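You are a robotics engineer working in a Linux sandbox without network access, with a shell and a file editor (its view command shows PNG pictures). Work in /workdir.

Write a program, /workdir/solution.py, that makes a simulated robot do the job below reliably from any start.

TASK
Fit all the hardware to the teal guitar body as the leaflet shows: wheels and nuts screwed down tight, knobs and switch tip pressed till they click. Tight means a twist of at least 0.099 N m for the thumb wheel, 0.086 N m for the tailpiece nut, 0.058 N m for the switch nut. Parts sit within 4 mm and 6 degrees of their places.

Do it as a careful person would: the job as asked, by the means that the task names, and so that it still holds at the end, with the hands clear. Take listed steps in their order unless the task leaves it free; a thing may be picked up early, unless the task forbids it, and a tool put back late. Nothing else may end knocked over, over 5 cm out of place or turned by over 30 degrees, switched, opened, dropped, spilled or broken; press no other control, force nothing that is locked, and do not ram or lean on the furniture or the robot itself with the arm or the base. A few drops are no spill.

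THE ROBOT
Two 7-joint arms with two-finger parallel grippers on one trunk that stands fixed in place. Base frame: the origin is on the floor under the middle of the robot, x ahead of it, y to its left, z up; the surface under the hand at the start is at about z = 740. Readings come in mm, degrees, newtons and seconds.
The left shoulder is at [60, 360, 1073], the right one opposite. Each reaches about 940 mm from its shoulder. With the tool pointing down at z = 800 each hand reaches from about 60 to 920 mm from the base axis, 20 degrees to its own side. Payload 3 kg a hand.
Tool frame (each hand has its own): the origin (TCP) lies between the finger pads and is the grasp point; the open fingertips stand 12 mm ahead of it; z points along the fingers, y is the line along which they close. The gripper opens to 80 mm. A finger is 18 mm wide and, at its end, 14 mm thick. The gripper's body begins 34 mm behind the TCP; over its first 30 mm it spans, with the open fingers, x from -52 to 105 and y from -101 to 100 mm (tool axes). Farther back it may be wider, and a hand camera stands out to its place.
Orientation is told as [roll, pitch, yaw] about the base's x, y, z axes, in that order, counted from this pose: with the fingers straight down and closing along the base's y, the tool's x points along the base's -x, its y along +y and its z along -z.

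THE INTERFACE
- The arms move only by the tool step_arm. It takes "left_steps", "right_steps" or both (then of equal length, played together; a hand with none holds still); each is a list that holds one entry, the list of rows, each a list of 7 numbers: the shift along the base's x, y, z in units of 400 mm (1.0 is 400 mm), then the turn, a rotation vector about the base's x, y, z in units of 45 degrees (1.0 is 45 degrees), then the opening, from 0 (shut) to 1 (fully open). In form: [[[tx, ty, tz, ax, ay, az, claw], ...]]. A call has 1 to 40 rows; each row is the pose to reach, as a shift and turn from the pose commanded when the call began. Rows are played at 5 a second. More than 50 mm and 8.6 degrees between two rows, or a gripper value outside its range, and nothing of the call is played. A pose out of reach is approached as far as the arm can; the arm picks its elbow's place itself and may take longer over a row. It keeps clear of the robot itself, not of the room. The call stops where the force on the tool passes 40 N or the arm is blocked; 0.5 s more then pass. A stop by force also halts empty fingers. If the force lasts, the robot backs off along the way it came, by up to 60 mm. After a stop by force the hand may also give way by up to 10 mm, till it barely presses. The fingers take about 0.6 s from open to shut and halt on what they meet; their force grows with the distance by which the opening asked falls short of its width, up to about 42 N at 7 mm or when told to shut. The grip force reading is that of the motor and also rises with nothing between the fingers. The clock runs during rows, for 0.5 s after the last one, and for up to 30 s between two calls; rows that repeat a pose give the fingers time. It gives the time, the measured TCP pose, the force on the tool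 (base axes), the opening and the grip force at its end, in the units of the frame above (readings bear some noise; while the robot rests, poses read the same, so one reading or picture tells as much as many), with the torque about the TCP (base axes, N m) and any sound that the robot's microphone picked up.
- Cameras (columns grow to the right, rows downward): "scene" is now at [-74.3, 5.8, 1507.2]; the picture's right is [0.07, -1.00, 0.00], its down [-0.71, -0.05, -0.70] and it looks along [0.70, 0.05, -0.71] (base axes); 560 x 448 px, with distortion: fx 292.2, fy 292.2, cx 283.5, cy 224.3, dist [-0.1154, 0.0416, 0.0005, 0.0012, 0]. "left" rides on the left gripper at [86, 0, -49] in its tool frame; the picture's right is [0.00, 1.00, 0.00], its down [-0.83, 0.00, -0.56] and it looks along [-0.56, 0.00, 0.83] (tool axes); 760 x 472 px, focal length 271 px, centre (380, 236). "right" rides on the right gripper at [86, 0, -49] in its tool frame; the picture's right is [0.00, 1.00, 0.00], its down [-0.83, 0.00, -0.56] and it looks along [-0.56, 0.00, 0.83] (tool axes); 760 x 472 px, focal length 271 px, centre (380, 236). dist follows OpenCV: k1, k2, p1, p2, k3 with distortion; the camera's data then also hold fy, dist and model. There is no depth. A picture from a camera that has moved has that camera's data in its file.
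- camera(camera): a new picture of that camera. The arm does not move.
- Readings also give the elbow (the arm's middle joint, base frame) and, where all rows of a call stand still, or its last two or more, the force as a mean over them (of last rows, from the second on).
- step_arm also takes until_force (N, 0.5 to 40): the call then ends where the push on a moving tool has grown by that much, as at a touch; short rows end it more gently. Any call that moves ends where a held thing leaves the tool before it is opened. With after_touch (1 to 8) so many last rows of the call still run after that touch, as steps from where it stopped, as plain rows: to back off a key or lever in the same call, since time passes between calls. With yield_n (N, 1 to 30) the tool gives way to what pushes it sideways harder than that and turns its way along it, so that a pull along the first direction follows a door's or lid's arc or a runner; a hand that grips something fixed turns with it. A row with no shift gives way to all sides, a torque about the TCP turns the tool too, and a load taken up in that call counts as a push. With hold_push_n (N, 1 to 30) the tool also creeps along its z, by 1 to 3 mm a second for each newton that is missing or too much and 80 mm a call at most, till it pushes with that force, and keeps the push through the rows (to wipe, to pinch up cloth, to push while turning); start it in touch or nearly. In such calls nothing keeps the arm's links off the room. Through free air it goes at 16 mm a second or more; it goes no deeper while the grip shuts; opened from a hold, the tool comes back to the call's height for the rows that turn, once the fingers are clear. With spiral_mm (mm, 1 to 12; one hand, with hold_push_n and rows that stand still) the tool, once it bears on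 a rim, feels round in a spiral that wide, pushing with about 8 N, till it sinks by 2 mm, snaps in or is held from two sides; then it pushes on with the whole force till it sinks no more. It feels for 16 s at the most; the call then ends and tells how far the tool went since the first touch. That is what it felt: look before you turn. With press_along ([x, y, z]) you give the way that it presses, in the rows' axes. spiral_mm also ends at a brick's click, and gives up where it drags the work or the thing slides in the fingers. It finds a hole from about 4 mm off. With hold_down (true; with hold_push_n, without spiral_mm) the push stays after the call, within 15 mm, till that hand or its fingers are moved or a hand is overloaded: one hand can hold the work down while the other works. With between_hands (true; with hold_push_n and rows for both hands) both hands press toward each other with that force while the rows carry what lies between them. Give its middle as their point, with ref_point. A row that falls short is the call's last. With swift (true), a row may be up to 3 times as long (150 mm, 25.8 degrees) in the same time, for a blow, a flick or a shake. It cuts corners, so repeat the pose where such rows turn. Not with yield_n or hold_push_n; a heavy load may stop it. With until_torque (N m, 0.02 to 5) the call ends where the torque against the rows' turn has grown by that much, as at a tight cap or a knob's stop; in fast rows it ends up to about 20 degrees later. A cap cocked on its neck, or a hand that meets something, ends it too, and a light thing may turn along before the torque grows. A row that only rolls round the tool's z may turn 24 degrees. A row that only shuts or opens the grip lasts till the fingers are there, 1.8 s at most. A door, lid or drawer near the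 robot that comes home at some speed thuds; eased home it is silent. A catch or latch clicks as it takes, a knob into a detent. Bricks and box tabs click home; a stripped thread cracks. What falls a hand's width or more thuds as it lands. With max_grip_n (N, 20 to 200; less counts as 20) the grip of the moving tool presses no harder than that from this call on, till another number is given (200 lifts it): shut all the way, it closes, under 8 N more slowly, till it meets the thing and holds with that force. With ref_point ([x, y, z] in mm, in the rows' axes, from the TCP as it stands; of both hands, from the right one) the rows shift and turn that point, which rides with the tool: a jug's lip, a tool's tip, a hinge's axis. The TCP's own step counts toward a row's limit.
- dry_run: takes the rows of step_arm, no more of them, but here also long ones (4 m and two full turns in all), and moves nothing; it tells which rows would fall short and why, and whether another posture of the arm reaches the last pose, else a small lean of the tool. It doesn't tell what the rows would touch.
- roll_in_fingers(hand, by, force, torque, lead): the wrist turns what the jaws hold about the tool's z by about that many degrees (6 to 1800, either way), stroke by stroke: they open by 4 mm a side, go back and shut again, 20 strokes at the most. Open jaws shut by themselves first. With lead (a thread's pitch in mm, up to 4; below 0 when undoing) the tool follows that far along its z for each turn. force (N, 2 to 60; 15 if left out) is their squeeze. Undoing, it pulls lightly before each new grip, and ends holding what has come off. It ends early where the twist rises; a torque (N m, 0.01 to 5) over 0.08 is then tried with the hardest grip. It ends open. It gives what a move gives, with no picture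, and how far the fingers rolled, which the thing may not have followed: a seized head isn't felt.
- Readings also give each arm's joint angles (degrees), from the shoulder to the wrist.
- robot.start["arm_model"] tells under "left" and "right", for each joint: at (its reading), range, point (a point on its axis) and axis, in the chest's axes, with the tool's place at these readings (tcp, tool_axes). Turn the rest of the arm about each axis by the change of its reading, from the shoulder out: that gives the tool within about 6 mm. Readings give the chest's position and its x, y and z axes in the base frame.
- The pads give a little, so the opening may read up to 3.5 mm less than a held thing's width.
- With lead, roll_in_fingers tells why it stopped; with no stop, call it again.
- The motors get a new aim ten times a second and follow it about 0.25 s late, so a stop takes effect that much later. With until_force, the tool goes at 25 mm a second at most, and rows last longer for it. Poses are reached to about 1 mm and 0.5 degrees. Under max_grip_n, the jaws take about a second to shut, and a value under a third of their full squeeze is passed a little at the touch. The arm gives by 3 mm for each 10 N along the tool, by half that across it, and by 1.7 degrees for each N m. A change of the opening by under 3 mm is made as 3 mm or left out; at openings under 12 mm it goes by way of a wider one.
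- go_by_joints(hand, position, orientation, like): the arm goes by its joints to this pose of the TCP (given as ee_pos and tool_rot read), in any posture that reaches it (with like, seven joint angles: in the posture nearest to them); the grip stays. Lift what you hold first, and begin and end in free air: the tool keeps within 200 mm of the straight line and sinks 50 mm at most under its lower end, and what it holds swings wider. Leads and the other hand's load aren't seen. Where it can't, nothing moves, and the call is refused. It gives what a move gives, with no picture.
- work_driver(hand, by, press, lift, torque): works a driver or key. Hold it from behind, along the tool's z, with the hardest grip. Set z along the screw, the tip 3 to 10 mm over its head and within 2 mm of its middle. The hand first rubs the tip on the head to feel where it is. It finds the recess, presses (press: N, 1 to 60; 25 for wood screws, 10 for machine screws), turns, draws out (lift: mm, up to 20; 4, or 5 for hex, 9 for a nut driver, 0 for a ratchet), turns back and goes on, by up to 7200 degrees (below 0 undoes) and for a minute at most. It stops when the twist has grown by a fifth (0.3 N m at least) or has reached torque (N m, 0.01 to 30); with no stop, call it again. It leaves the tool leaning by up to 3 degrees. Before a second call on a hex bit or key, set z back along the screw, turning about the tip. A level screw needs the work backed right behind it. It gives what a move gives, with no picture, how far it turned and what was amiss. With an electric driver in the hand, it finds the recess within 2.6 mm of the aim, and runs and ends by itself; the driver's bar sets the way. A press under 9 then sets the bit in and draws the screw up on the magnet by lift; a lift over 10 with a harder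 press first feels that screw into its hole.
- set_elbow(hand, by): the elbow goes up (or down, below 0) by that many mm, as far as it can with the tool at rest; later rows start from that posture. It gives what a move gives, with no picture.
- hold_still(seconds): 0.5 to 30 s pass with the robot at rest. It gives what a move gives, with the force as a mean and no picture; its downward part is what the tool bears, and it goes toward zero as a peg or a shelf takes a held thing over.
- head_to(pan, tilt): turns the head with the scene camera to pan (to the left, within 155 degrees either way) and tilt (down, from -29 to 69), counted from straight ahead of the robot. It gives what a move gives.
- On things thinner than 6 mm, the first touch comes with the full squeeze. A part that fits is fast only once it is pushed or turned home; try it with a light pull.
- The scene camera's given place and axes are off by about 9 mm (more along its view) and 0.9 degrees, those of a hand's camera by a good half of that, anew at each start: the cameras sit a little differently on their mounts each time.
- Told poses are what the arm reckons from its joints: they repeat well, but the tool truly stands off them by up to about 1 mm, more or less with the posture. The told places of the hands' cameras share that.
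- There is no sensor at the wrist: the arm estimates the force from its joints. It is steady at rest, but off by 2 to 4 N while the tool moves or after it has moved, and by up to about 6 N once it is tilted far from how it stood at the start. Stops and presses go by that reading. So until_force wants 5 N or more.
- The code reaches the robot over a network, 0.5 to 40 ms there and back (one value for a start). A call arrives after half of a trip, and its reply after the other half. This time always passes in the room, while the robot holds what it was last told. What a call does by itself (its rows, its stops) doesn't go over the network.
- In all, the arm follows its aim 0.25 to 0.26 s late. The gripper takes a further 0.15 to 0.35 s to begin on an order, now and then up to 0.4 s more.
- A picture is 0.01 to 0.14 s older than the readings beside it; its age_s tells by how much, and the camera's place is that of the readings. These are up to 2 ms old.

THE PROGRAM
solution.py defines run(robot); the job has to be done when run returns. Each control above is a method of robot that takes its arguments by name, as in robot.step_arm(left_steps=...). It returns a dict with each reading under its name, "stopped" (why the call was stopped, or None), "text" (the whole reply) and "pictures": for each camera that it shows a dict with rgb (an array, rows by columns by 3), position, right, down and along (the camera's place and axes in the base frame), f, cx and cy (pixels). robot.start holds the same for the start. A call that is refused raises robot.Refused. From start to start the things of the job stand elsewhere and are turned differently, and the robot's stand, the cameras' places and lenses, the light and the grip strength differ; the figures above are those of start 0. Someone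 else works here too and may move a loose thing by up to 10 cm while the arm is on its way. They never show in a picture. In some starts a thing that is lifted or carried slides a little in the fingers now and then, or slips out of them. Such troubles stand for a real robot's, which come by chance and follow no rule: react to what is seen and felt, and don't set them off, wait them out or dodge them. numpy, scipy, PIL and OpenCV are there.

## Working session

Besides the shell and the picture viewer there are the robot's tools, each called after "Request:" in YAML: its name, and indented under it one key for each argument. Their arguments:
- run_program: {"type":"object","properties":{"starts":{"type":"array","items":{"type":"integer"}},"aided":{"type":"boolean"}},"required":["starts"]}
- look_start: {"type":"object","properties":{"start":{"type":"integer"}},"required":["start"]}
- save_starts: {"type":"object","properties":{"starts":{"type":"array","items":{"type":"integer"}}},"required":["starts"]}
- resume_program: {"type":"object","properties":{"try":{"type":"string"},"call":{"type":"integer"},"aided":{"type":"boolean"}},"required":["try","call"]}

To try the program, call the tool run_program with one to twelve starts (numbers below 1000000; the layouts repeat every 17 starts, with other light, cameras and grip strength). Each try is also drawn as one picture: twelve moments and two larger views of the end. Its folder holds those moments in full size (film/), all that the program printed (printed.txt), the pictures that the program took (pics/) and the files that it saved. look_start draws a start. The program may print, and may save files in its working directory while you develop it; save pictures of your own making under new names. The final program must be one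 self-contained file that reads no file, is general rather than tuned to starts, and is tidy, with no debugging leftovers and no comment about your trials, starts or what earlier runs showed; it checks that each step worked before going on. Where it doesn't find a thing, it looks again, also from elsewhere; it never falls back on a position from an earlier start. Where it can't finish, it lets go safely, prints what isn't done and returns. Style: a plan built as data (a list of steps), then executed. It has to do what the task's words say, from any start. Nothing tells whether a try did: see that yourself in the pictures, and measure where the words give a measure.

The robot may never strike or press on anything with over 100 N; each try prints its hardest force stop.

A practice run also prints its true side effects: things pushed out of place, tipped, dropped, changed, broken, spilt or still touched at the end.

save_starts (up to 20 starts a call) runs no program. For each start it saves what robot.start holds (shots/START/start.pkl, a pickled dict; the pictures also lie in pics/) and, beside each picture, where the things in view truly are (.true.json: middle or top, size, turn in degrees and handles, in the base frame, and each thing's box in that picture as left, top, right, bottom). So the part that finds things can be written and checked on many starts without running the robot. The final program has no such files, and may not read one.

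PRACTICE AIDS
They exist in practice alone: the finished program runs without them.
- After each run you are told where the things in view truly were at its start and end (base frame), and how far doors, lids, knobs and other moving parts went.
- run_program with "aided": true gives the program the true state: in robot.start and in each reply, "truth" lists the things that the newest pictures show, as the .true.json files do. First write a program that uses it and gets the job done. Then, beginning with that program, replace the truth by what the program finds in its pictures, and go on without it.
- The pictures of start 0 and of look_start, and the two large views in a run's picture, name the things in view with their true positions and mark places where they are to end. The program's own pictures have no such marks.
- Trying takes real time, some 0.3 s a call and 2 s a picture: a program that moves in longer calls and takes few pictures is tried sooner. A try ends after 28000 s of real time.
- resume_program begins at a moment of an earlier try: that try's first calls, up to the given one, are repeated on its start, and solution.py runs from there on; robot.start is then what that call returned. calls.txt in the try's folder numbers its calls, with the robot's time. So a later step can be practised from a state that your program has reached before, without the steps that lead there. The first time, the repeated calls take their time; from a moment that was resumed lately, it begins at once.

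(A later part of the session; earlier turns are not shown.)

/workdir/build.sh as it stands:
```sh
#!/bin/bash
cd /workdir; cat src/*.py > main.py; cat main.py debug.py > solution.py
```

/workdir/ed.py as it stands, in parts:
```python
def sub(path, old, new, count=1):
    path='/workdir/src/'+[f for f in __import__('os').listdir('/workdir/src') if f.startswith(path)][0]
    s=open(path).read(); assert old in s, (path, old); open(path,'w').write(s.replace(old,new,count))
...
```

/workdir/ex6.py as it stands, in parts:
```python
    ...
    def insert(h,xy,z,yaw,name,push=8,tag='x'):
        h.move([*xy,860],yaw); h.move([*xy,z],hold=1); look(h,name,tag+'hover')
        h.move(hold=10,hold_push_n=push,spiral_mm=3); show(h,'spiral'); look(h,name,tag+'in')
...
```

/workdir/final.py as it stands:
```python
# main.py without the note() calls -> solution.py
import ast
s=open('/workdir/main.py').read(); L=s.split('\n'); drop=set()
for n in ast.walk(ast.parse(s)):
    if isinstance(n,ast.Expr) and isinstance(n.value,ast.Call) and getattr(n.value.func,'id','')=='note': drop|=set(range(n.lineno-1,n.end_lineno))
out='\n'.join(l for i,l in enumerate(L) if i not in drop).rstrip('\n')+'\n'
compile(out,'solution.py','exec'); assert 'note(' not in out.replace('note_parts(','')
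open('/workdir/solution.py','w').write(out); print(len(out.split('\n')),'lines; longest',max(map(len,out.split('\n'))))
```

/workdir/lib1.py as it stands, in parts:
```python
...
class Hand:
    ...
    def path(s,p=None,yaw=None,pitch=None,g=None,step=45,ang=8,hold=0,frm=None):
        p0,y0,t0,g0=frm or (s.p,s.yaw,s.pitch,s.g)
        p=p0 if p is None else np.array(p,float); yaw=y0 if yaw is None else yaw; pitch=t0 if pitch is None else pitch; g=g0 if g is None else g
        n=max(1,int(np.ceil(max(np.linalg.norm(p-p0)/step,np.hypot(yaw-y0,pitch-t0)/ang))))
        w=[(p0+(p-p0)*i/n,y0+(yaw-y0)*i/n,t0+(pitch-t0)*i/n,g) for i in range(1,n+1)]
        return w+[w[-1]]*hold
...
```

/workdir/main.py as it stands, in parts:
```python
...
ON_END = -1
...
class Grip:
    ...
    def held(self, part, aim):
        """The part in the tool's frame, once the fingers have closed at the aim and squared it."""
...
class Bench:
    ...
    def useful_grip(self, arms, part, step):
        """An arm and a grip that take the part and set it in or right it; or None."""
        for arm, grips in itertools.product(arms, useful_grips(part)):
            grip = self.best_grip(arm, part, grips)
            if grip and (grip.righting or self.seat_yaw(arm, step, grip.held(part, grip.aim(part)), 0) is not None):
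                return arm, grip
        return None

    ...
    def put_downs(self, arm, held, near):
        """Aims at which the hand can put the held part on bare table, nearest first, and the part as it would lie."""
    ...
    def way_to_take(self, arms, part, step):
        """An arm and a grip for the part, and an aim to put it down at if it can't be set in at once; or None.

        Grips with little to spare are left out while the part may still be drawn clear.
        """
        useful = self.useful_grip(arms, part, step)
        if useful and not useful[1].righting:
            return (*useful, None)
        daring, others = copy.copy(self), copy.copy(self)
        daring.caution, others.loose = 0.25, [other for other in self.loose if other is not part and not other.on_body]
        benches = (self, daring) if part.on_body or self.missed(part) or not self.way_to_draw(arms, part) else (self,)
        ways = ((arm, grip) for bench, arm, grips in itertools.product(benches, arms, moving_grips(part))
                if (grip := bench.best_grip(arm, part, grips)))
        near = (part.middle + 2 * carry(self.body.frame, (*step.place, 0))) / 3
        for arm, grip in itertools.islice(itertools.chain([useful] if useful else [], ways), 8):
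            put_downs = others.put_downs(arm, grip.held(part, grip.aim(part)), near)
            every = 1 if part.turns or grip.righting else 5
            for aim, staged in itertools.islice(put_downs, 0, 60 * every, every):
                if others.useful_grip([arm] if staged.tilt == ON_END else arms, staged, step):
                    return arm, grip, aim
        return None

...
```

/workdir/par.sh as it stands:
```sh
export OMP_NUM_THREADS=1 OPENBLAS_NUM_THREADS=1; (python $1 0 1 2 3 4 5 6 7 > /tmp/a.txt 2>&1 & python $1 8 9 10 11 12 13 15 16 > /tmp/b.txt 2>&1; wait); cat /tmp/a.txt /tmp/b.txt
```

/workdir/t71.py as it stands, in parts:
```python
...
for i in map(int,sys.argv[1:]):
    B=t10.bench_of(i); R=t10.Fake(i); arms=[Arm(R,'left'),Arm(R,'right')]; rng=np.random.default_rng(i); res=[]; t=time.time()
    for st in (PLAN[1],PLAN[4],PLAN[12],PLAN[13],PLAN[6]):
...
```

```bash
cd /workdir && cat > /tmp/e.py <<'E'
import sys; sys.path.insert(0,'/workdir')
from ed import *
sub('60','''            put_downs = others.put_downs(arm, grip.held(part, grip.aim(part)), near)
            every = 1 if part.turns or grip.righting else 5
            for aim, staged in itertools.islice(put_downs, 0, 60 * every, every):
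                if others.useful_grip([arm] if staged.tilt == ON_END else arms, staged, step):
                    return arm, grip, aim
''','''            held, every = grip.held(part, grip.aim(part)), 1 if part.turns or grip.righting else 5
            for aim, staged in itertools.islice(others.put_downs(arm, held, near), 0, 60 * every, every):
                if others.useful_grip([arm] if staged.tilt == ON_END else arms, staged, step):
                    return arm, grip, aim
            if grip.righting and held.tilt != ON_END and (nearest := next(others.put_downs(arm, held, near), None)):
                return arm, grip, nearest[0]
''')
E
python3 /tmp/e.py; cat src/*.py > main.py; export OMP_NUM_THREADS=1; python3 t71.py 4 3 & sed 's/default_rng(i)/default_rng(i+50)/' t71.py > t72.py; python3 t72.py 2 5 8; wait; ./par.sh t10.py | grep -c "FAIL\|ROUTE"; ./build.sh; python3 final.py; diff solution_032.py solution.py; rm -rf src_034; cp -r src src_034; cp solution.py solution_034.py; python3 -c "import solution"
```

```text
2 33s wheel:l180 l180 l90 l0 | nut:r180 r90 r0 | tip:l90 r90 | knob:l90 l90 l0 | pickup:l180 l180 l90 l0
4 40s wheel:l180 l90 l0 | nut:l180 l90 l0 | tip:r180 r90 | knob:r90 r90 r0 | pickup:r180 r180 r90 r90 r0
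5 37s wheel:l90 l0 | nut:r90 l90 l0 | tip:r180 r90 | knob:l90 l90 l0 | pickup:l180 l180 l90 l0
3 36s wheel:r90 r90 r0 | nut:r180 r90 r0 | tip:r90 r90 | knob:l180 l90 l0 | pickup:l180 l180 l90 l0
8 23s wheel:r180 r90 r0 | nut:r180 r90 r0 | tip:l180 l90 | knob:l90 l0 | pickup:r90 r90 r0
0
2101 lines; longest 125
872c872,873
<     On the table, near views count most. The body has edges of its own, so there every view has to agree.
---
>     On the table, near views count most, and gold that glares in one view may show its colour in another.
>     The body has edges of its own, so there every view has to agree.
874c875
<     scores, weights = [0.0], [1e-9]
---
>     sightings = []
878,880c879,884
<             scores.append(match * colour_match(part, view))
<             weights.append(share if part.on_body else (300 * share / np.linalg.norm(view.eye - part.middle)) ** 3)
<     return replace(part, score=float(np.average(scores, weights=weights)))
---
>             weight = share if part.on_body else (300 * share / np.linalg.norm(view.eye - part.middle)) ** 3
>             sightings.append((match, colour_match(part, view), weight))
>     matches, colours, weights = np.transpose([(0, 0, 1e-9), *sightings])
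>     if part.kind.colour == 'gold' and not part.on_body:
>         colours = np.maximum(colours, (0.5 if part.solid.round else 0.85) * colours.max())
>     return replace(part, score=float(np.average(matches * colours, weights=weights)))
1079a1084
>         across_trunk = abs(aim[4]) > 25 and wrist[0] < 300 and self.sign * wrist[1] < -480
1081c1086
<                 and self.sign * aim[1] > -320 and not in_line_with_forearm)
---
>                 and self.sign * aim[1] > -320 and not in_line_with_forearm and not across_trunk)
1513,1515c1518,1519
<             put_downs = others.put_downs(arm, grip.held(part, grip.aim(part)), near)
<             every = 1 if part.turns or grip.righting else 5
<             for aim, staged in itertools.islice(put_downs, 0, 60 * every, every):
---
>             held, every = grip.held(part, grip.aim(part)), 1 if part.turns or grip.righting else 5
>             for aim, staged in itertools.islice(others.put_downs(arm, held, near), 0, 60 * every, every):
1517a1522,1523
>             if grip.righting and held.tilt != ON_END and (nearest := next(others.put_downs(arm, held, near), None)):
>                 return arm, grip, nearest[0]
1542c1548
< TRIES = 8
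---
> TRIES = 12
1567c1573
<         """Takes the hand to the goal. An arm whose joints have wound up is unwound first, far from the leaflet."""
---
>         """Takes the hand to the goal. An arm that is wound up or finds no way is unwound first, far from the leaflet."""
1571c1577
<         if bench.front and (abs(arm.joints[0]) > 120 or way is None and abs(arm.joints[4]) > 70):
---
>         if bench.front and (way is None or abs(arm.joints[0]) > 120):
1813c1819
<         for _ in range(TRIES + 4):
---
>         for _ in range(TRIES):
```

Request:
run_program:
  starts: [83,84,85,86,87,88,89,90,91,92,93,94]

```text
start 83: the program ran to its end; ended at 1363 s after 902 calls; force stops 0; side effects: none; picture: runs/034_start83/film.png
truly, at the start (base frame, mm): guitar body middle [618.0, -65.0, 775.0], turned -91.0 degrees; gold pickup middle [509.0, 216.0, 755.0], turned -67.0 degrees; pickup ring middle [494.0, 390.0, 744.0], turned -165.0 degrees; black pickup middle [676.0, 199.0, 755.0], turned 2.0 degrees; pickup ring middle [693.0, 354.0, 744.0], turned 32.0 degrees; guitar bridge middle [821.0, 108.0, 747.0], turned 173.0 degrees; tailpiece middle [861.0, 315.0, 746.0], turned 133.0 degrees; switch ring middle [508.0, -451.0, 759.0], turned -82.0 degrees; thumb wheel middle [642.0, -479.0, 744.0], turned -84.0 degrees; tailpiece nut middle [662.0, -354.0, 745.0], turned -130.0 degrees; thumb wheel middle [564.0, -370.0, 744.0], turned -48.0 degrees; tailpiece nut middle [588.0, -531.0, 745.0], turned -107.0 degrees; cream knob middle [468.0, -525.0, 748.0], turned 93.0 degrees; cream knob middle [581.0, -429.0, 748.0], turned 113.0 degrees; black knob middle [599.0, -296.0, 748.0], turned 166.0 degrees; black knob middle [482.0,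 -349.0, 748.0], turned 92.0 degrees
truly, at the end (base frame, mm): guitar body middle [616.0, -65.0, 775.0], turned -91.0 degrees; gold pickup middle [615.0, -142.0, 781.0], turned -91.0 degrees; pickup ring middle [617.0, -61.0, 786.0], turned -91.0 degrees; black pickup middle [617.0, -60.0, 781.0], turned 89.0 degrees; pickup ring middle [616.0, -142.0, 786.0], turned 89.0 degrees; guitar bridge middle [618.0, -5.0, 800.0], turned -91.0 degrees; tailpiece middle [619.0, 46.0, 791.0], turned -91.0 degrees; switch ring middle [701.0, -187.0, 783.0], turned 36.0 degrees; thumb wheel middle [581.0, -5.0, 789.0], turned -119.0 degrees; tailpiece nut middle [660.0, 46.0, 802.0], turned 166.0 degrees; thumb wheel middle [655.0, -6.0, 789.0], turned 162.0 degrees; tailpiece nut middle [578.0, 48.0, 802.0], turned -153.0 degrees; cream knob middle [522.0, -26.0, 793.0], turned 93.0 degrees; cream knob middle [531.0, 52.0, 793.0], turned 82.0 degrees; black knob middle [520.0, 92.0, 793.0], turned 120.0 degrees; black knob middle [494.0, 19.0, 793.0], turned 80.0 degrees
thumb wheel: tight at 0.19 N m, with a firm grip
thumb wheel: tight at 0.18 N m, with a firm grip
tailpiece nut: tight at 0.20 N m, with a firm grip
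tailpiece nut: tight at 0.20 N m, with a firm grip
switch nut: tight at 0.14 N m, with a firm grip
All the hardware is fitted.

start 84: the program ran to its end; ended at 1381 s after 911 calls; force stops 1, the hardest at 40 N; side effects: none; picture: runs/034_start84/film.png
truly, at the start (base frame, mm): guitar body middle [516.0, -89.0, 775.0], turned -90.0 degrees; gold pickup middle [484.0, 166.0, 755.0], turned -96.0 degrees; pickup ring middle [596.0, 213.0, 744.0], turned -29.0 degrees; black pickup middle [445.0, 356.0, 755.0], turned 54.0 degrees; pickup ring middle [589.0, 425.0, 744.0], turned 82.0 degrees; guitar bridge middle [770.0, 138.0, 747.0], turned 154.0 degrees; tailpiece middle [352.0, 256.0, 746.0], turned 139.0 degrees; switch ring middle [497.0, -472.0, 759.0], turned -73.0 degrees; thumb wheel middle [360.0, -373.0, 744.0], turned 103.0 degrees; tailpiece nut middle [617.0, -505.0, 745.0], turned -80.0 degrees; thumb wheel middle [614.0, -335.0, 744.0], turned 166.0 degrees; tailpiece nut middle [308.0, -297.0, 745.0], turned -119.0 degrees; cream knob middle [333.0, -138.0, 748.0], turned 143.0 degrees; cream knob middle [317.0, -228.0, 748.0], turned 169.0 degrees; black knob middle [562.0, -475.0, 748.0], turned -69.0 degrees; black knob middle [723.0, -418.0, 748.0], turned -56.0 degrees
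truly, at the end (base frame, mm): guitar body middle [516.0, -89.0, 775.0], turned -90.0 degrees; gold pickup middle [517.0, -166.0, 781.0], turned -90.0 degrees; pickup ring middle [517.0, -84.0, 786.0], turned -89.0 degrees; black pickup middle [516.0, -84.0, 781.0], turned 90.0 degrees; pickup ring middle [517.0, -166.0, 786.0], turned 90.0 degrees; guitar bridge middle [518.0, -30.0, 800.0], turned -89.0 degrees; tailpiece middle [516.0, 23.0, 791.0], turned 90.0 degrees; switch ring middle [603.0, -208.0, 783.0], turned 47.0 degrees; thumb wheel middle [554.0, -29.0, 789.0], turned -41.0 degrees; tailpiece nut middle [557.0, 23.0, 802.0], turned -132.0 degrees; thumb wheel middle [480.0, -30.0, 789.0], turned 121.0 degrees; tailpiece nut middle [475.0, 22.0, 802.0], turned 168.0 degrees; cream knob middle [421.0, -52.0, 793.0], turned 84.0 degrees; cream knob middle [428.0, 26.0, 793.0], turned 94.0 degrees; black knob middle [416.0, 66.0, 793.0], turned -82.0 degrees; black knob middle [391.0, -8.0, 793.0], turned 4.0 degrees
thumb wheel: tight at 0.20 N m, with a firm grip
thumb wheel: tight at 0.19 N m, with a firm grip
tailpiece nut: tight at 0.16 N m, with a firm grip
tailpiece nut: tight at 0.16 N m, with a full grip
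switch nut: tight at 0.17 N m, with a firm grip
All the hardware is fitted.

start 85: the program ran to its end; ended at 1566 s after 1022 calls; force stops 1, the hardest at 40 N; side effects: none; picture: runs/034_start85/film.png
truly, at the start (base frame, mm): guitar body middle [621.0, 81.0, 775.0], turned 90.0 degrees; gold pickup middle [765.0, 524.0, 755.0], turned -18.0 degrees; pickup ring middle [745.0, 356.0, 744.0], turned 104.0 degrees; black pickup middle [929.0, 378.0, 755.0], turned 4.0 degrees; pickup ring middle [559.0, 343.0, 744.0], turned 142.0 degrees; guitar bridge middle [845.0, 345.0, 747.0], turned -7.0 degrees; tailpiece middle [636.0, 486.0, 746.0], turned 162.0 degrees; switch ring middle [638.0, -309.0, 759.0], turned -78.0 degrees; thumb wheel middle [545.0, -201.0, 744.0], turned 77.0 degrees; tailpiece nut middle [688.0, -189.0, 745.0], turned -15.0 degrees; thumb wheel middle [819.0, -276.0, 744.0], turned 132.0 degrees; tailpiece nut middle [704.0, -251.0, 745.0], turned 51.0 degrees; cream knob middle [615.0, -177.0, 748.0], turned 106.0 degrees; cream knob middle [490.0, -151.0, 748.0], turned -121.0 degrees; black knob middle [491.0, -362.0, 748.0], turned 21.0 degrees; black knob middle [781.0, -217.0, 748.0], turned 64.0 degrees
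truly, at the end (base frame, mm): guitar body middle [620.0, 79.0, 775.0], turned 90.0 degrees; gold pickup middle [619.0, 156.0, 781.0], turned -90.0 degrees; pickup ring middle [619.0, 74.0, 786.0], turned 89.0 degrees; black pickup middle [619.0, 74.0, 781.0], turned 90.0 degrees; pickup ring middle [620.0, 155.0, 786.0], turned 90.0 degrees; guitar bridge middle [619.0, 19.0, 800.0], turned -91.0 degrees; tailpiece middle [619.0, -33.0, 791.0], turned 89.0 degrees; switch ring middle [533.0, 199.0, 783.0], turned -108.0 degrees; thumb wheel middle [656.0, 19.0, 789.0], turned -175.0 degrees; tailpiece nut middle [578.0, -33.0, 802.0], turned 20.0 degrees; thumb wheel middle [582.0, 19.0, 789.0], turned -169.0 degrees; tailpiece nut middle [660.0, -33.0, 802.0], turned 136.0 degrees; cream knob middle [707.0, -37.0, 793.0], turned -150.0 degrees; cream knob middle [715.0, 41.0, 793.0], turned -1.0 degrees; black knob middle [719.0, -77.0, 793.0], turned 126.0 degrees; black knob middle [744.0, -3.0, 793.0], turned -176.0 degrees
thumb wheel: tight at 0.23 N m, with a full grip
thumb wheel: tight at 0.21 N m, with a full grip
tailpiece nut: tight at 0.17 N m, with a full grip
tailpiece nut: tight at 0.19 N m, with a full grip
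switch nut: tight at 0.12 N m, with a firm grip
All the hardware is fitted.

start 86: the program ran to its end; ended at 2455 s after 1696 calls; force stops 0; side effects: none; picture: runs/034_start86/film.png
truly, at the start (base frame, mm): guitar body middle [653.0, 75.0, 775.0], turned -87.0 degrees; gold pickup middle [535.0, 333.0, 755.0], turned -172.0 degrees; pickup ring middle [634.0, 384.0, 744.0], turned 140.0 degrees; black pickup middle [684.0, 542.0, 755.0], turned -55.0 degrees; pickup ring middle [727.0, 438.0, 744.0], turned -4.0 degrees; guitar bridge middle [834.0, 491.0, 747.0], turned -142.0 degrees; tailpiece middle [926.0, 437.0, 746.0], turned -7.0 degrees; switch ring middle [595.0, -329.0, 759.0], turned -119.0 degrees; thumb wheel middle [655.0, -215.0, 744.0], turned -124.0 degrees; tailpiece nut middle [694.0, -296.0, 745.0], turned 150.0 degrees; thumb wheel middle [685.0, -168.0, 744.0], turned -98.0 degrees; tailpiece nut middle [508.0, -284.0, 745.0], turned 171.0 degrees; cream knob middle [751.0, -278.0, 748.0], turned -29.0 degrees; cream knob middle [901.0, -244.0, 748.0], turned -82.0 degrees; black knob middle [799.0, -271.0, 748.0], turned 4.0 degrees; black knob middle [567.0, -192.0, 748.0], turned 171.0 degrees
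truly, at the end (base frame, mm): guitar body middle [652.0, 74.0, 775.0], turned -87.0 degrees; gold pickup middle [657.0, -3.0, 781.0], turned -87.0 degrees; pickup ring middle [657.0, -3.0, 786.0], turned 93.0 degrees; black pickup middle [653.0, 79.0, 781.0], turned -87.0 degrees; pickup ring middle [654.0, 79.0, 786.0], turned -87.0 degrees; guitar bridge middle [651.0, 133.0, 800.0], turned -87.0 degrees; tailpiece middle [648.0, 186.0, 791.0], turned -88.0 degrees; switch ring middle [746.0, -41.0, 783.0], turned -13.0 degrees; thumb wheel middle [687.0, 135.0, 789.0], turned 75.0 degrees; tailpiece nut middle [688.0, 187.0, 802.0], turned -15.0 degrees; thumb wheel middle [613.0, 131.0, 789.0], turned -152.0 degrees; tailpiece nut middle [607.0, 183.0, 802.0], turned 107.0 degrees; cream knob middle [556.0, 106.0, 793.0], turned -41.0 degrees; cream knob middle [559.0, 185.0, 793.0], turned -109.0 degrees; black knob middle [524.0, 149.0, 793.0], turned -4.0 degrees; black knob middle [545.0, 224.0, 793.0], turned 114.0 degrees
thumb wheel: tight at 0.19 N m, with a full grip
thumb wheel: tight at 0.22 N m, with a full grip
tailpiece nut: tight at 0.22 N m, with a full grip
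tailpiece nut: tight at 0.22 N m, with a full grip
switch nut: tight at 0.18 N m, with a full grip
switch nut: the switch nut is not seated; looking again
switch nut: no switch nut is in sight; looking again
switch nut: no switch nut is in sight; looking again
switch nut: no switch nut is in sight; looking again
switch nut: tight at 0.20 N m, with a full grip
All the hardware is fitted.

start 87: the program ran to its end; ended at 1455 s after 971 calls; force stops 0; side effects: none; picture: runs/034_start87/film.png
truly, at the start (base frame, mm): guitar body middle [459.0, -15.0, 775.0], turned -90.0 degrees; gold pickup middle [410.0, 268.0, 755.0], turned 178.0 degrees; pickup ring middle [497.0, 422.0, 744.0], turned -26.0 degrees; black pickup middle [352.0, 410.0, 755.0], turned 42.0 degrees; pickup ring middle [635.0, 397.0, 744.0], turned -161.0 degrees; guitar bridge middle [739.0, 208.0, 747.0], turned -18.0 degrees; tailpiece middle [589.0, 280.0, 746.0], turned 129.0 degrees; switch ring middle [383.0, -282.0, 759.0], turned -66.0 degrees; thumb wheel middle [279.0, -95.0, 744.0], turned -26.0 degrees; tailpiece nut middle [519.0, -340.0, 745.0], turned -180.0 degrees; thumb wheel middle [577.0, -327.0, 744.0], turned 6.0 degrees; tailpiece nut middle [389.0, -339.0, 745.0], turned -11.0 degrees; cream knob middle [447.0, -462.0, 748.0], turned 131.0 degrees; cream knob middle [450.0, -273.0, 748.0], turned -87.0 degrees; black knob middle [470.0, -337.0, 748.0], turned 56.0 degrees; black knob middle [456.0, -391.0, 748.0], turned -22.0 degrees
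truly, at the end (base frame, mm): guitar body middle [458.0, -16.0, 775.0], turned -90.0 degrees; gold pickup middle [458.0, -93.0, 781.0], turned -90.0 degrees; pickup ring middle [458.0, -93.0, 786.0], turned -90.0 degrees; black pickup middle [459.0, -11.0, 781.0], turned 90.0 degrees; pickup ring middle [460.0, -12.0, 786.0], turned -90.0 degrees; guitar bridge middle [458.0, 44.0, 800.0], turned -90.0 degrees; tailpiece middle [459.0, 96.0, 791.0], turned 90.0 degrees; switch ring middle [545.0, -137.0, 783.0], turned 24.0 degrees; thumb wheel middle [421.0, 44.0, 789.0], turned -117.0 degrees; tailpiece nut middle [499.0, 96.0, 802.0], turned 27.0 degrees; thumb wheel middle [495.0, 44.0, 789.0], turned -129.0 degrees; tailpiece nut middle [417.0, 96.0, 802.0], turned -119.0 degrees; cream knob middle [370.0, 100.0, 793.0], turned 85.0 degrees; cream knob middle [363.0, 22.0, 793.0], turned -118.0 degrees; black knob middle [358.0, 140.0, 793.0], turned 25.0 degrees; black knob middle [333.0, 65.0, 793.0], turned -23.0 degrees
tailpiece: the tailpiece has left the fingers; looking again
thumb wheel: tight at 0.20 N m, with a firm grip
thumb wheel: tight at 0.22 N m, with a firm grip
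tailpiece nut: tight at 0.23 N m, with a firm grip
tailpiece nut: tight at 0.21 N m, with a firm grip
switch nut: tight at 0.16 N m, with a firm grip
cream knob: the cream knob has left the fingers; looking again
All the hardware is fitted.

start 88: the program ran to its end; ended at 1660 s after 1123 calls; force stops 0; side effects: none; picture: runs/034_start88/film.png
truly, at the start (base frame, mm): guitar body middle [497.0, -20.0, 775.0], turned -91.0 degrees; gold pickup middle [421.0, 233.0, 755.0], turned -155.0 degrees; pickup ring middle [523.0, 454.0, 744.0], turned -2.0 degrees; black pickup middle [343.0, 373.0, 755.0], turned 61.0 degrees; pickup ring middle [470.0, 352.0, 744.0], turned -74.0 degrees; guitar bridge middle [687.0, 244.0, 747.0], turned -68.0 degrees; tailpiece middle [671.0, 340.0, 746.0], turned 52.0 degrees; switch ring middle [430.0, -417.0, 759.0], turned -80.0 degrees; thumb wheel middle [726.0, -463.0, 744.0], turned 95.0 degrees; tailpiece nut middle [559.0, -433.0, 745.0], turned -154.0 degrees; thumb wheel middle [352.0, -335.0, 744.0], turned -75.0 degrees; tailpiece nut middle [604.0, -379.0, 745.0], turned -18.0 degrees; cream knob middle [416.0, -267.0, 748.0], turned -99.0 degrees; cream knob middle [363.0, -401.0, 748.0], turned -24.0 degrees; black knob middle [526.0, -297.0, 748.0], turned 83.0 degrees; black knob middle [712.0, -347.0, 748.0], turned -19.0 degrees
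truly, at the end (base frame, mm): guitar body middle [497.0, -21.0, 775.0], turned -91.0 degrees; gold pickup middle [496.0, -97.0, 781.0], turned -90.0 degrees; pickup ring middle [496.0, -97.0, 786.0], turned -91.0 degrees; black pickup middle [498.0, -15.0, 781.0], turned 89.0 degrees; pickup ring middle [498.0, -16.0, 786.0], turned -91.0 degrees; guitar bridge middle [499.0, 40.0, 800.0], turned -91.0 degrees; tailpiece middle [500.0, 92.0, 791.0], turned 89.0 degrees; switch ring middle [582.0, -142.0, 783.0], turned 38.0 degrees; thumb wheel middle [536.0, 39.0, 789.0], turned -41.0 degrees; tailpiece nut middle [458.0, 92.0, 802.0], turned -179.0 degrees; thumb wheel middle [462.0, 40.0, 789.0], turned -121.0 degrees; tailpiece nut middle [540.0, 91.0, 802.0], turned -165.0 degrees; cream knob middle [411.0, 96.0, 793.0], turned -145.0 degrees; cream knob middle [402.0, 18.0, 793.0], turned -31.0 degrees; black knob middle [400.0, 137.0, 793.0], turned 38.0 degrees; black knob middle [374.0, 63.0, 793.0], turned -65.0 degrees
tailpiece: the tailpiece has left the fingers; looking again
tailpiece: the tailpiece has left the fingers; looking again
thumb wheel: tight at 0.18 N m, with a firm grip
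thumb wheel: tight at 0.18 N m, with a firm grip
tailpiece nut: tight at 0.16 N m, with a firm grip
tailpiece nut: the tailpiece nut has left the fingers; looking again
tailpiece nut: tight at 0.15 N m, with a firm grip
pickup ring: the pickup ring has left the fingers; looking again
switch nut: tight at 0.16 N m, with a firm grip
All the hardware is fitted.

start 89: the program ran to its end; ended at 1587 s after 1024 calls; force stops 0; side effects: none; picture: runs/034_start89/film.png
truly, at the start (base frame, mm): guitar body middle [495.0, 6.0, 775.0], turned -84.0 degrees; gold pickup middle [557.0, 365.0, 755.0], turned 154.0 degrees; pickup ring middle [385.0, 276.0, 744.0], turned 93.0 degrees; black pickup middle [405.0, 350.0, 755.0], turned -92.0 degrees; pickup ring middle [434.0, 481.0, 744.0], turned -106.0 degrees; guitar bridge middle [773.0, 388.0, 747.0], turned 43.0 degrees; tailpiece middle [782.0, 163.0, 746.0], turned 107.0 degrees; switch ring middle [405.0, -399.0, 759.0], turned -79.0 degrees; thumb wheel middle [494.0, -247.0, 744.0], turned -55.0 degrees; tailpiece nut middle [382.0, -281.0, 745.0], turned -139.0 degrees; thumb wheel middle [539.0, -422.0, 744.0], turned 138.0 degrees; tailpiece nut middle [447.0, -285.0, 745.0], turned 139.0 degrees; cream knob middle [476.0, -377.0, 748.0], turned -112.0 degrees; cream knob middle [618.0, -384.0, 748.0], turned 16.0 degrees; black knob middle [555.0, -327.0, 748.0], turned 90.0 degrees; black knob middle [615.0, -254.0, 748.0], turned 81.0 degrees
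truly, at the end (base frame, mm): guitar body middle [494.0, 5.0, 775.0], turned -84.0 degrees; gold pickup middle [503.0, -71.0, 781.0], turned 96.0 degrees; pickup ring middle [495.0, 9.0, 786.0], turned 96.0 degrees; black pickup middle [495.0, 9.0, 781.0], turned -84.0 degrees; pickup ring middle [504.0, -72.0, 786.0], turned -84.0 degrees; guitar bridge middle [489.0, 64.0, 800.0], turned 96.0 degrees; tailpiece middle [484.0, 117.0, 791.0], turned 96.0 degrees; switch ring middle [594.0, -106.0, 783.0], turned 31.0 degrees; tailpiece nut middle [442.0, 111.0, 802.0], turned 144.0 degrees; tailpiece nut middle [524.0, 120.0, 802.0], turned 75.0 degrees; cream knob middle [396.0, 32.0, 793.0], turned -120.0 degrees; cream knob middle [395.0, 110.0, 793.0], turned -7.0 degrees; black knob middle [379.0, 149.0, 793.0], turned 70.0 degrees; black knob middle [362.0, 72.0, 793.0], turned 60.0 degrees; switch nut middle [594.0, -105.0, 788.0], turned 51.0 degrees; switch tip middle [594.0, -105.0, 809.0], turned -121.0 degrees
thumb wheel: tight at 0.23 N m, with a full grip
thumb wheel: tight at 0.19 N m, with a full grip
tailpiece nut: tight at 0.19 N m, with a full grip
tailpiece nut: tight at 0.20 N m, with a full grip
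switch nut: tight at 0.19 N m, with a full grip
All the hardware is fitted.

start 90: the program ran to its end; ended at 1463 s after 976 calls; force stops 1, the hardest at 40 N; side effects: none; picture: runs/034_start90/film.png
truly, at the start (base frame, mm): guitar body middle [462.0, -63.0, 775.0], turned -88.0 degrees; gold pickup middle [326.0, 305.0, 755.0], turned -27.0 degrees; pickup ring middle [580.0, 403.0, 744.0], turned -11.0 degrees; black pickup middle [415.0, 202.0, 755.0], turned -1.0 degrees; pickup ring middle [464.0, 321.0, 744.0], turned 92.0 degrees; guitar bridge middle [679.0, 197.0, 747.0], turned 144.0 degrees; tailpiece middle [602.0, 222.0, 746.0], turned 1.0 degrees; switch ring middle [359.0, -366.0, 759.0], turned -112.0 degrees; thumb wheel middle [279.0, -168.0, 744.0], turned -179.0 degrees; tailpiece nut middle [498.0, -309.0, 745.0], turned -37.0 degrees; thumb wheel middle [505.0, -401.0, 744.0], turned -144.0 degrees; tailpiece nut middle [456.0, -372.0, 745.0], turned 156.0 degrees; cream knob middle [295.0, -384.0, 748.0], turned -135.0 degrees; cream knob middle [711.0, -509.0, 748.0], turned 102.0 degrees; black knob middle [624.0, -503.0, 748.0], turned 160.0 degrees; black knob middle [397.0, -300.0, 748.0], turned -57.0 degrees
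truly, at the end (base frame, mm): guitar body middle [462.0, -62.0, 775.0], turned -88.0 degrees; gold pickup middle [465.0, -139.0, 781.0], turned -88.0 degrees; pickup ring middle [465.0, -139.0, 786.0], turned -88.0 degrees; black pickup middle [462.0, -58.0, 781.0], turned 92.0 degrees; pickup ring middle [461.0, -58.0, 786.0], turned 92.0 degrees; guitar bridge middle [461.0, -3.0, 800.0], turned 92.0 degrees; tailpiece middle [460.0, 50.0, 791.0], turned 91.0 degrees; switch ring middle [552.0, -180.0, 783.0], turned -6.0 degrees; thumb wheel middle [498.0, -2.0, 789.0], turned -12.0 degrees; tailpiece nut middle [419.0, 48.0, 802.0], turned -101.0 degrees; thumb wheel middle [424.0, -4.0, 789.0], turned 176.0 degrees; tailpiece nut middle [501.0, 51.0, 802.0], turned 104.0 degrees; cream knob middle [372.0, 51.0, 793.0], turned -179.0 degrees; cream knob middle [366.0, -27.0, 793.0], turned 104.0 degrees; black knob middle [335.0, 16.0, 793.0], turned 161.0 degrees; black knob middle [358.0, 90.0, 793.0], turned -101.0 degrees
thumb wheel: tight at 0.22 N m, with a full grip
thumb wheel: tight at 0.19 N m, with a full grip
tailpiece nut: tight at 0.16 N m, with a full grip
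tailpiece nut: tight at 0.22 N m, with a full grip
switch nut: tight at 0.12 N m, with a firm grip
All the hardware is fitted.

start 91: the program ran to its end; ended at 1352 s after 882 calls; force stops 0; side effects: none; picture: runs/034_start91/film.png
truly, at the start (base frame, mm): guitar body middle [478.0, -62.0, 775.0], turned -91.0 degrees; gold pickup middle [395.0, 270.0, 755.0], turned 12.0 degrees; pickup ring middle [454.0, 359.0, 744.0], turned 90.0 degrees; black pickup middle [322.0, 393.0, 755.0], turned -76.0 degrees; pickup ring middle [638.0, 287.0, 744.0], turned 142.0 degrees; guitar bridge middle [521.0, 233.0, 747.0], turned 127.0 degrees; tailpiece middle [753.0, 271.0, 746.0], turned -108.0 degrees; switch ring middle [376.0, -453.0, 759.0], turned -73.0 degrees; thumb wheel middle [477.0, -303.0, 744.0], turned 18.0 degrees; tailpiece nut middle [338.0, -311.0, 745.0], turned 111.0 degrees; thumb wheel middle [328.0, -513.0, 744.0], turned 4.0 degrees; tailpiece nut middle [268.0, -101.0, 745.0], turned 128.0 degrees; cream knob middle [286.0, -203.0, 748.0], turned 92.0 degrees; cream knob middle [452.0, -416.0, 748.0], turned -104.0 degrees; black knob middle [345.0, -368.0, 748.0], turned -64.0 degrees; black knob middle [673.0, -420.0, 748.0], turned -40.0 degrees
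truly, at the end (base frame, mm): guitar body middle [477.0, -63.0, 775.0], turned -91.0 degrees; gold pickup middle [477.0, -141.0, 781.0], turned 89.0 degrees; pickup ring middle [479.0, -59.0, 786.0], turned 89.0 degrees; black pickup middle [478.0, -59.0, 781.0], turned -91.0 degrees; pickup ring middle [476.0, -140.0, 786.0], turned 89.0 degrees; guitar bridge middle [479.0, -3.0, 800.0], turned 89.0 degrees; tailpiece middle [481.0, 48.0, 791.0], turned -91.0 degrees; switch ring middle [562.0, -185.0, 783.0], turned 45.0 degrees; thumb wheel middle [443.0, -3.0, 789.0], turned -40.0 degrees; tailpiece nut middle [522.0, 47.0, 802.0], turned -53.0 degrees; thumb wheel middle [517.0, -4.0, 789.0], turned -114.0 degrees; tailpiece nut middle [440.0, 49.0, 802.0], turned 28.0 degrees; cream knob middle [393.0, 54.0, 793.0], turned 16.0 degrees; cream knob middle [383.0, -23.0, 793.0], turned -102.0 degrees; black knob middle [355.0, 21.0, 793.0], turned -82.0 degrees; black knob middle [382.0, 95.0, 793.0], turned 4.0 degrees
thumb wheel: tight at 0.20 N m, with a firm grip
thumb wheel: tight at 0.19 N m, with a firm grip
tailpiece nut: tight at 0.19 N m, with a firm grip
tailpiece nut: tight at 0.20 N m, with a firm grip
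switch nut: tight at 0.15 N m, with a firm grip
All the hardware is fitted.

start 92: the program ran to its end; ended at 1395 s after 917 calls; force stops 0; side effects: none; picture: runs/034_start92/film.png
truly, at the start (base frame, mm): guitar body middle [565.0, -18.0, 775.0], turned -90.0 degrees; gold pickup middle [427.0, 273.0, 755.0], turned 110.0 degrees; pickup ring middle [707.0, 370.0, 744.0], turned 87.0 degrees; black pickup middle [573.0, 395.0, 755.0], turned 4.0 degrees; pickup ring middle [435.0, 429.0, 744.0], turned 99.0 degrees; guitar bridge middle [592.0, 238.0, 747.0], turned 48.0 degrees; tailpiece middle [769.0, 274.0, 746.0], turned 158.0 degrees; switch ring middle [569.0, -323.0, 759.0], turned -99.0 degrees; thumb wheel middle [456.0, -364.0, 744.0], turned 19.0 degrees; tailpiece nut middle [628.0, -292.0, 745.0], turned -121.0 degrees; thumb wheel middle [387.0, -422.0, 744.0], turned -19.0 degrees; tailpiece nut middle [466.0, -246.0, 745.0], turned 122.0 degrees; cream knob middle [505.0, -410.0, 748.0], turned -173.0 degrees; cream knob middle [480.0, -471.0, 748.0], turned -114.0 degrees; black knob middle [412.0, -268.0, 748.0], turned -20.0 degrees; black knob middle [642.0, -450.0, 748.0], turned 74.0 degrees
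truly, at the end (base frame, mm): guitar body middle [563.0, -19.0, 775.0], turned -90.0 degrees; gold pickup middle [565.0, -95.0, 781.0], turned 90.0 degrees; pickup ring middle [564.0, -13.0, 786.0], turned 90.0 degrees; black pickup middle [563.0, -14.0, 781.0], turned -90.0 degrees; pickup ring middle [564.0, -96.0, 786.0], turned 90.0 degrees; guitar bridge middle [565.0, 41.0, 800.0], turned 90.0 degrees; tailpiece middle [564.0, 94.0, 791.0], turned 90.0 degrees; switch ring middle [650.0, -138.0, 783.0], turned 5.0 degrees; thumb wheel middle [601.0, 41.0, 789.0], turned -136.0 degrees; tailpiece nut middle [523.0, 93.0, 802.0], turned 152.0 degrees; tailpiece nut middle [605.0, 93.0, 802.0], turned 45.0 degrees; cream knob middle [468.0, 19.0, 793.0], turned 172.0 degrees; cream knob middle [476.0, 97.0, 793.0], turned -144.0 degrees; black knob middle [439.0, 63.0, 793.0], turned -50.0 degrees; black knob middle [464.0, 137.0, 793.0], turned 60.0 degrees; switch nut middle [651.0, -138.0, 788.0], turned 129.0 degrees
thumb wheel: tight at 0.20 N m, with a full grip
thumb wheel: tight at 0.19 N m, with a firm grip
tailpiece nut: tight at 0.18 N m, with a firm grip
tailpiece nut: tight at 0.18 N m, with a firm grip
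switch nut: tight at 0.18 N m, with a firm grip
All the hardware is fitted.

start 93: the program ran to its end; ended at 1764 s after 1157 calls; force stops 0; side effects: none; picture: runs/034_start93/film.png
truly, at the start (base frame, mm): guitar body middle [439.0, -26.0, 775.0], turned -92.0 degrees; gold pickup middle [748.0, 284.0, 755.0], turned 106.0 degrees; pickup ring middle [710.0, 172.0, 744.0], turned -54.0 degrees; black pickup middle [319.0, 340.0, 755.0], turned -170.0 degrees; pickup ring middle [388.0, 230.0, 744.0], turned -81.0 degrees; guitar bridge middle [502.0, 226.0, 747.0], turned -86.0 degrees; tailpiece middle [593.0, 247.0, 746.0], turned -179.0 degrees; switch ring middle [382.0, -470.0, 759.0], turned -88.0 degrees; thumb wheel middle [344.0, -278.0, 744.0], turned -70.0 degrees; tailpiece nut middle [639.0, -408.0, 745.0], turned -68.0 degrees; thumb wheel middle [584.0, -473.0, 744.0], turned -122.0 degrees; tailpiece nut middle [368.0, -371.0, 745.0], turned -164.0 degrees; cream knob middle [447.0, -460.0, 748.0], turned -141.0 degrees; cream knob middle [649.0, -477.0, 748.0], turned 84.0 degrees; black knob middle [560.0, -290.0, 748.0], turned -83.0 degrees; black knob middle [507.0, -480.0, 748.0], turned -174.0 degrees
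truly, at the end (base frame, mm): guitar body middle [438.0, -27.0, 775.0], turned -92.0 degrees; gold pickup middle [436.0, -104.0, 781.0], turned 88.0 degrees; pickup ring middle [440.0, -22.0, 786.0], turned -92.0 degrees; black pickup middle [439.0, -21.0, 781.0], turned 88.0 degrees; pickup ring middle [436.0, -104.0, 786.0], turned -92.0 degrees; guitar bridge middle [442.0, 32.0, 800.0], turned -92.0 degrees; tailpiece middle [444.0, 84.0, 791.0], turned -92.0 degrees; switch ring middle [521.0, -151.0, 783.0], turned 29.0 degrees; thumb wheel middle [404.0, 34.0, 789.0], turned -129.0 degrees; tailpiece nut middle [402.0, 86.0, 802.0], turned 8.0 degrees; thumb wheel middle [478.0, 31.0, 789.0], turned 116.0 degrees; tailpiece nut middle [484.0, 83.0, 802.0], turned 43.0 degrees; cream knob middle [355.0, 92.0, 793.0], turned -158.0 degrees; cream knob middle [345.0, 14.0, 793.0], turned 82.0 degrees; black knob middle [317.0, 59.0, 793.0], turned -114.0 degrees; black knob middle [345.0, 132.0, 793.0], turned 164.0 degrees
thumb wheel: tight at 0.23 N m, with a full grip
thumb wheel: tight at 0.22 N m, with a full grip
tailpiece nut: the tailpiece nut has left the fingers; looking again
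tailpiece nut: tight at 0.18 N m, with a full grip
tailpiece nut: the tailpiece nut does not take its thread; looking again
tailpiece nut: tight at 0.18 N m, with a full grip
switch nut: tight at 0.15 N m, with a firm grip
All the hardware is fitted.

start 94: the program ran to its end; ended at 2146 s after 1537 calls; force stops 0; side effects: none; picture: runs/034_start94/film.png
truly, at the start (base frame, mm): guitar body middle [551.0, 7.0, 775.0], turned -85.0 degrees; gold pickup middle [463.0, 392.0, 755.0], turned 29.0 degrees; pickup ring middle [617.0, 263.0, 744.0], turned -91.0 degrees; black pickup middle [420.0, 251.0, 755.0], turned 89.0 degrees; pickup ring middle [599.0, 440.0, 744.0], turned 42.0 degrees; guitar bridge middle [769.0, 415.0, 747.0], turned -38.0 degrees; tailpiece middle [700.0, 396.0, 746.0], turned -4.0 degrees; switch ring middle [625.0, -338.0, 759.0], turned -108.0 degrees; thumb wheel middle [540.0, -352.0, 744.0], turned 126.0 degrees; tailpiece nut middle [698.0, -441.0, 745.0], turned 137.0 degrees; thumb wheel middle [476.0, -305.0, 744.0], turned -42.0 degrees; tailpiece nut middle [465.0, -415.0, 745.0], turned -147.0 degrees; cream knob middle [458.0, -357.0, 748.0], turned 69.0 degrees; cream knob middle [481.0, -234.0, 748.0], turned 175.0 degrees; black knob middle [647.0, -405.0, 748.0], turned 170.0 degrees; black knob middle [559.0, -287.0, 748.0], turned 101.0 degrees
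truly, at the end (base frame, mm): guitar body middle [550.0, 8.0, 775.0], turned -85.0 degrees; gold pickup middle [557.0, -69.0, 781.0], turned 95.0 degrees; pickup ring middle [550.0, 13.0, 786.0], turned -85.0 degrees; black pickup middle [550.0, 13.0, 781.0], turned 95.0 degrees; pickup ring middle [557.0, -68.0, 786.0], turned -85.0 degrees; guitar bridge middle [546.0, 67.0, 800.0], turned -85.0 degrees; tailpiece middle [541.0, 120.0, 791.0], turned -85.0 degrees; switch ring middle [647.0, -105.0, 783.0], turned 1.0 degrees; tailpiece nut middle [582.0, 123.0, 802.0], turned 83.0 degrees; tailpiece nut middle [500.0, 116.0, 802.0], turned 174.0 degrees; cream knob middle [452.0, 37.0, 793.0], turned 59.0 degrees; cream knob middle [453.0, 115.0, 793.0], turned 124.0 degrees; black knob middle [438.0, 154.0, 793.0], turned 166.0 degrees; black knob middle [419.0, 78.0, 793.0], turned 76.0 degrees; switch nut middle [647.0, -105.0, 788.0], turned 41.0 degrees; switch tip middle [647.0, -105.0, 809.0], turned -92.0 degrees
thumb wheel: tight at 0.26 N m, with a full grip
thumb wheel: tight at 0.19 N m, with a firm grip
tailpiece nut: tight at 0.19 N m, with a firm grip
tailpiece nut: tight at 0.19 N m, with a firm grip
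pickup ring: the pickup ring has left the fingers; looking again
pickup ring: the fingers met something beside the pickup ring; looking again
pickup ring: the fingers met something beside the pickup ring; looking again
pickup ring: the fingers met something beside the pickup ring; looking again
switch nut: tight at 0.15 N m, with a full grip
All the hardware is fitted.
```

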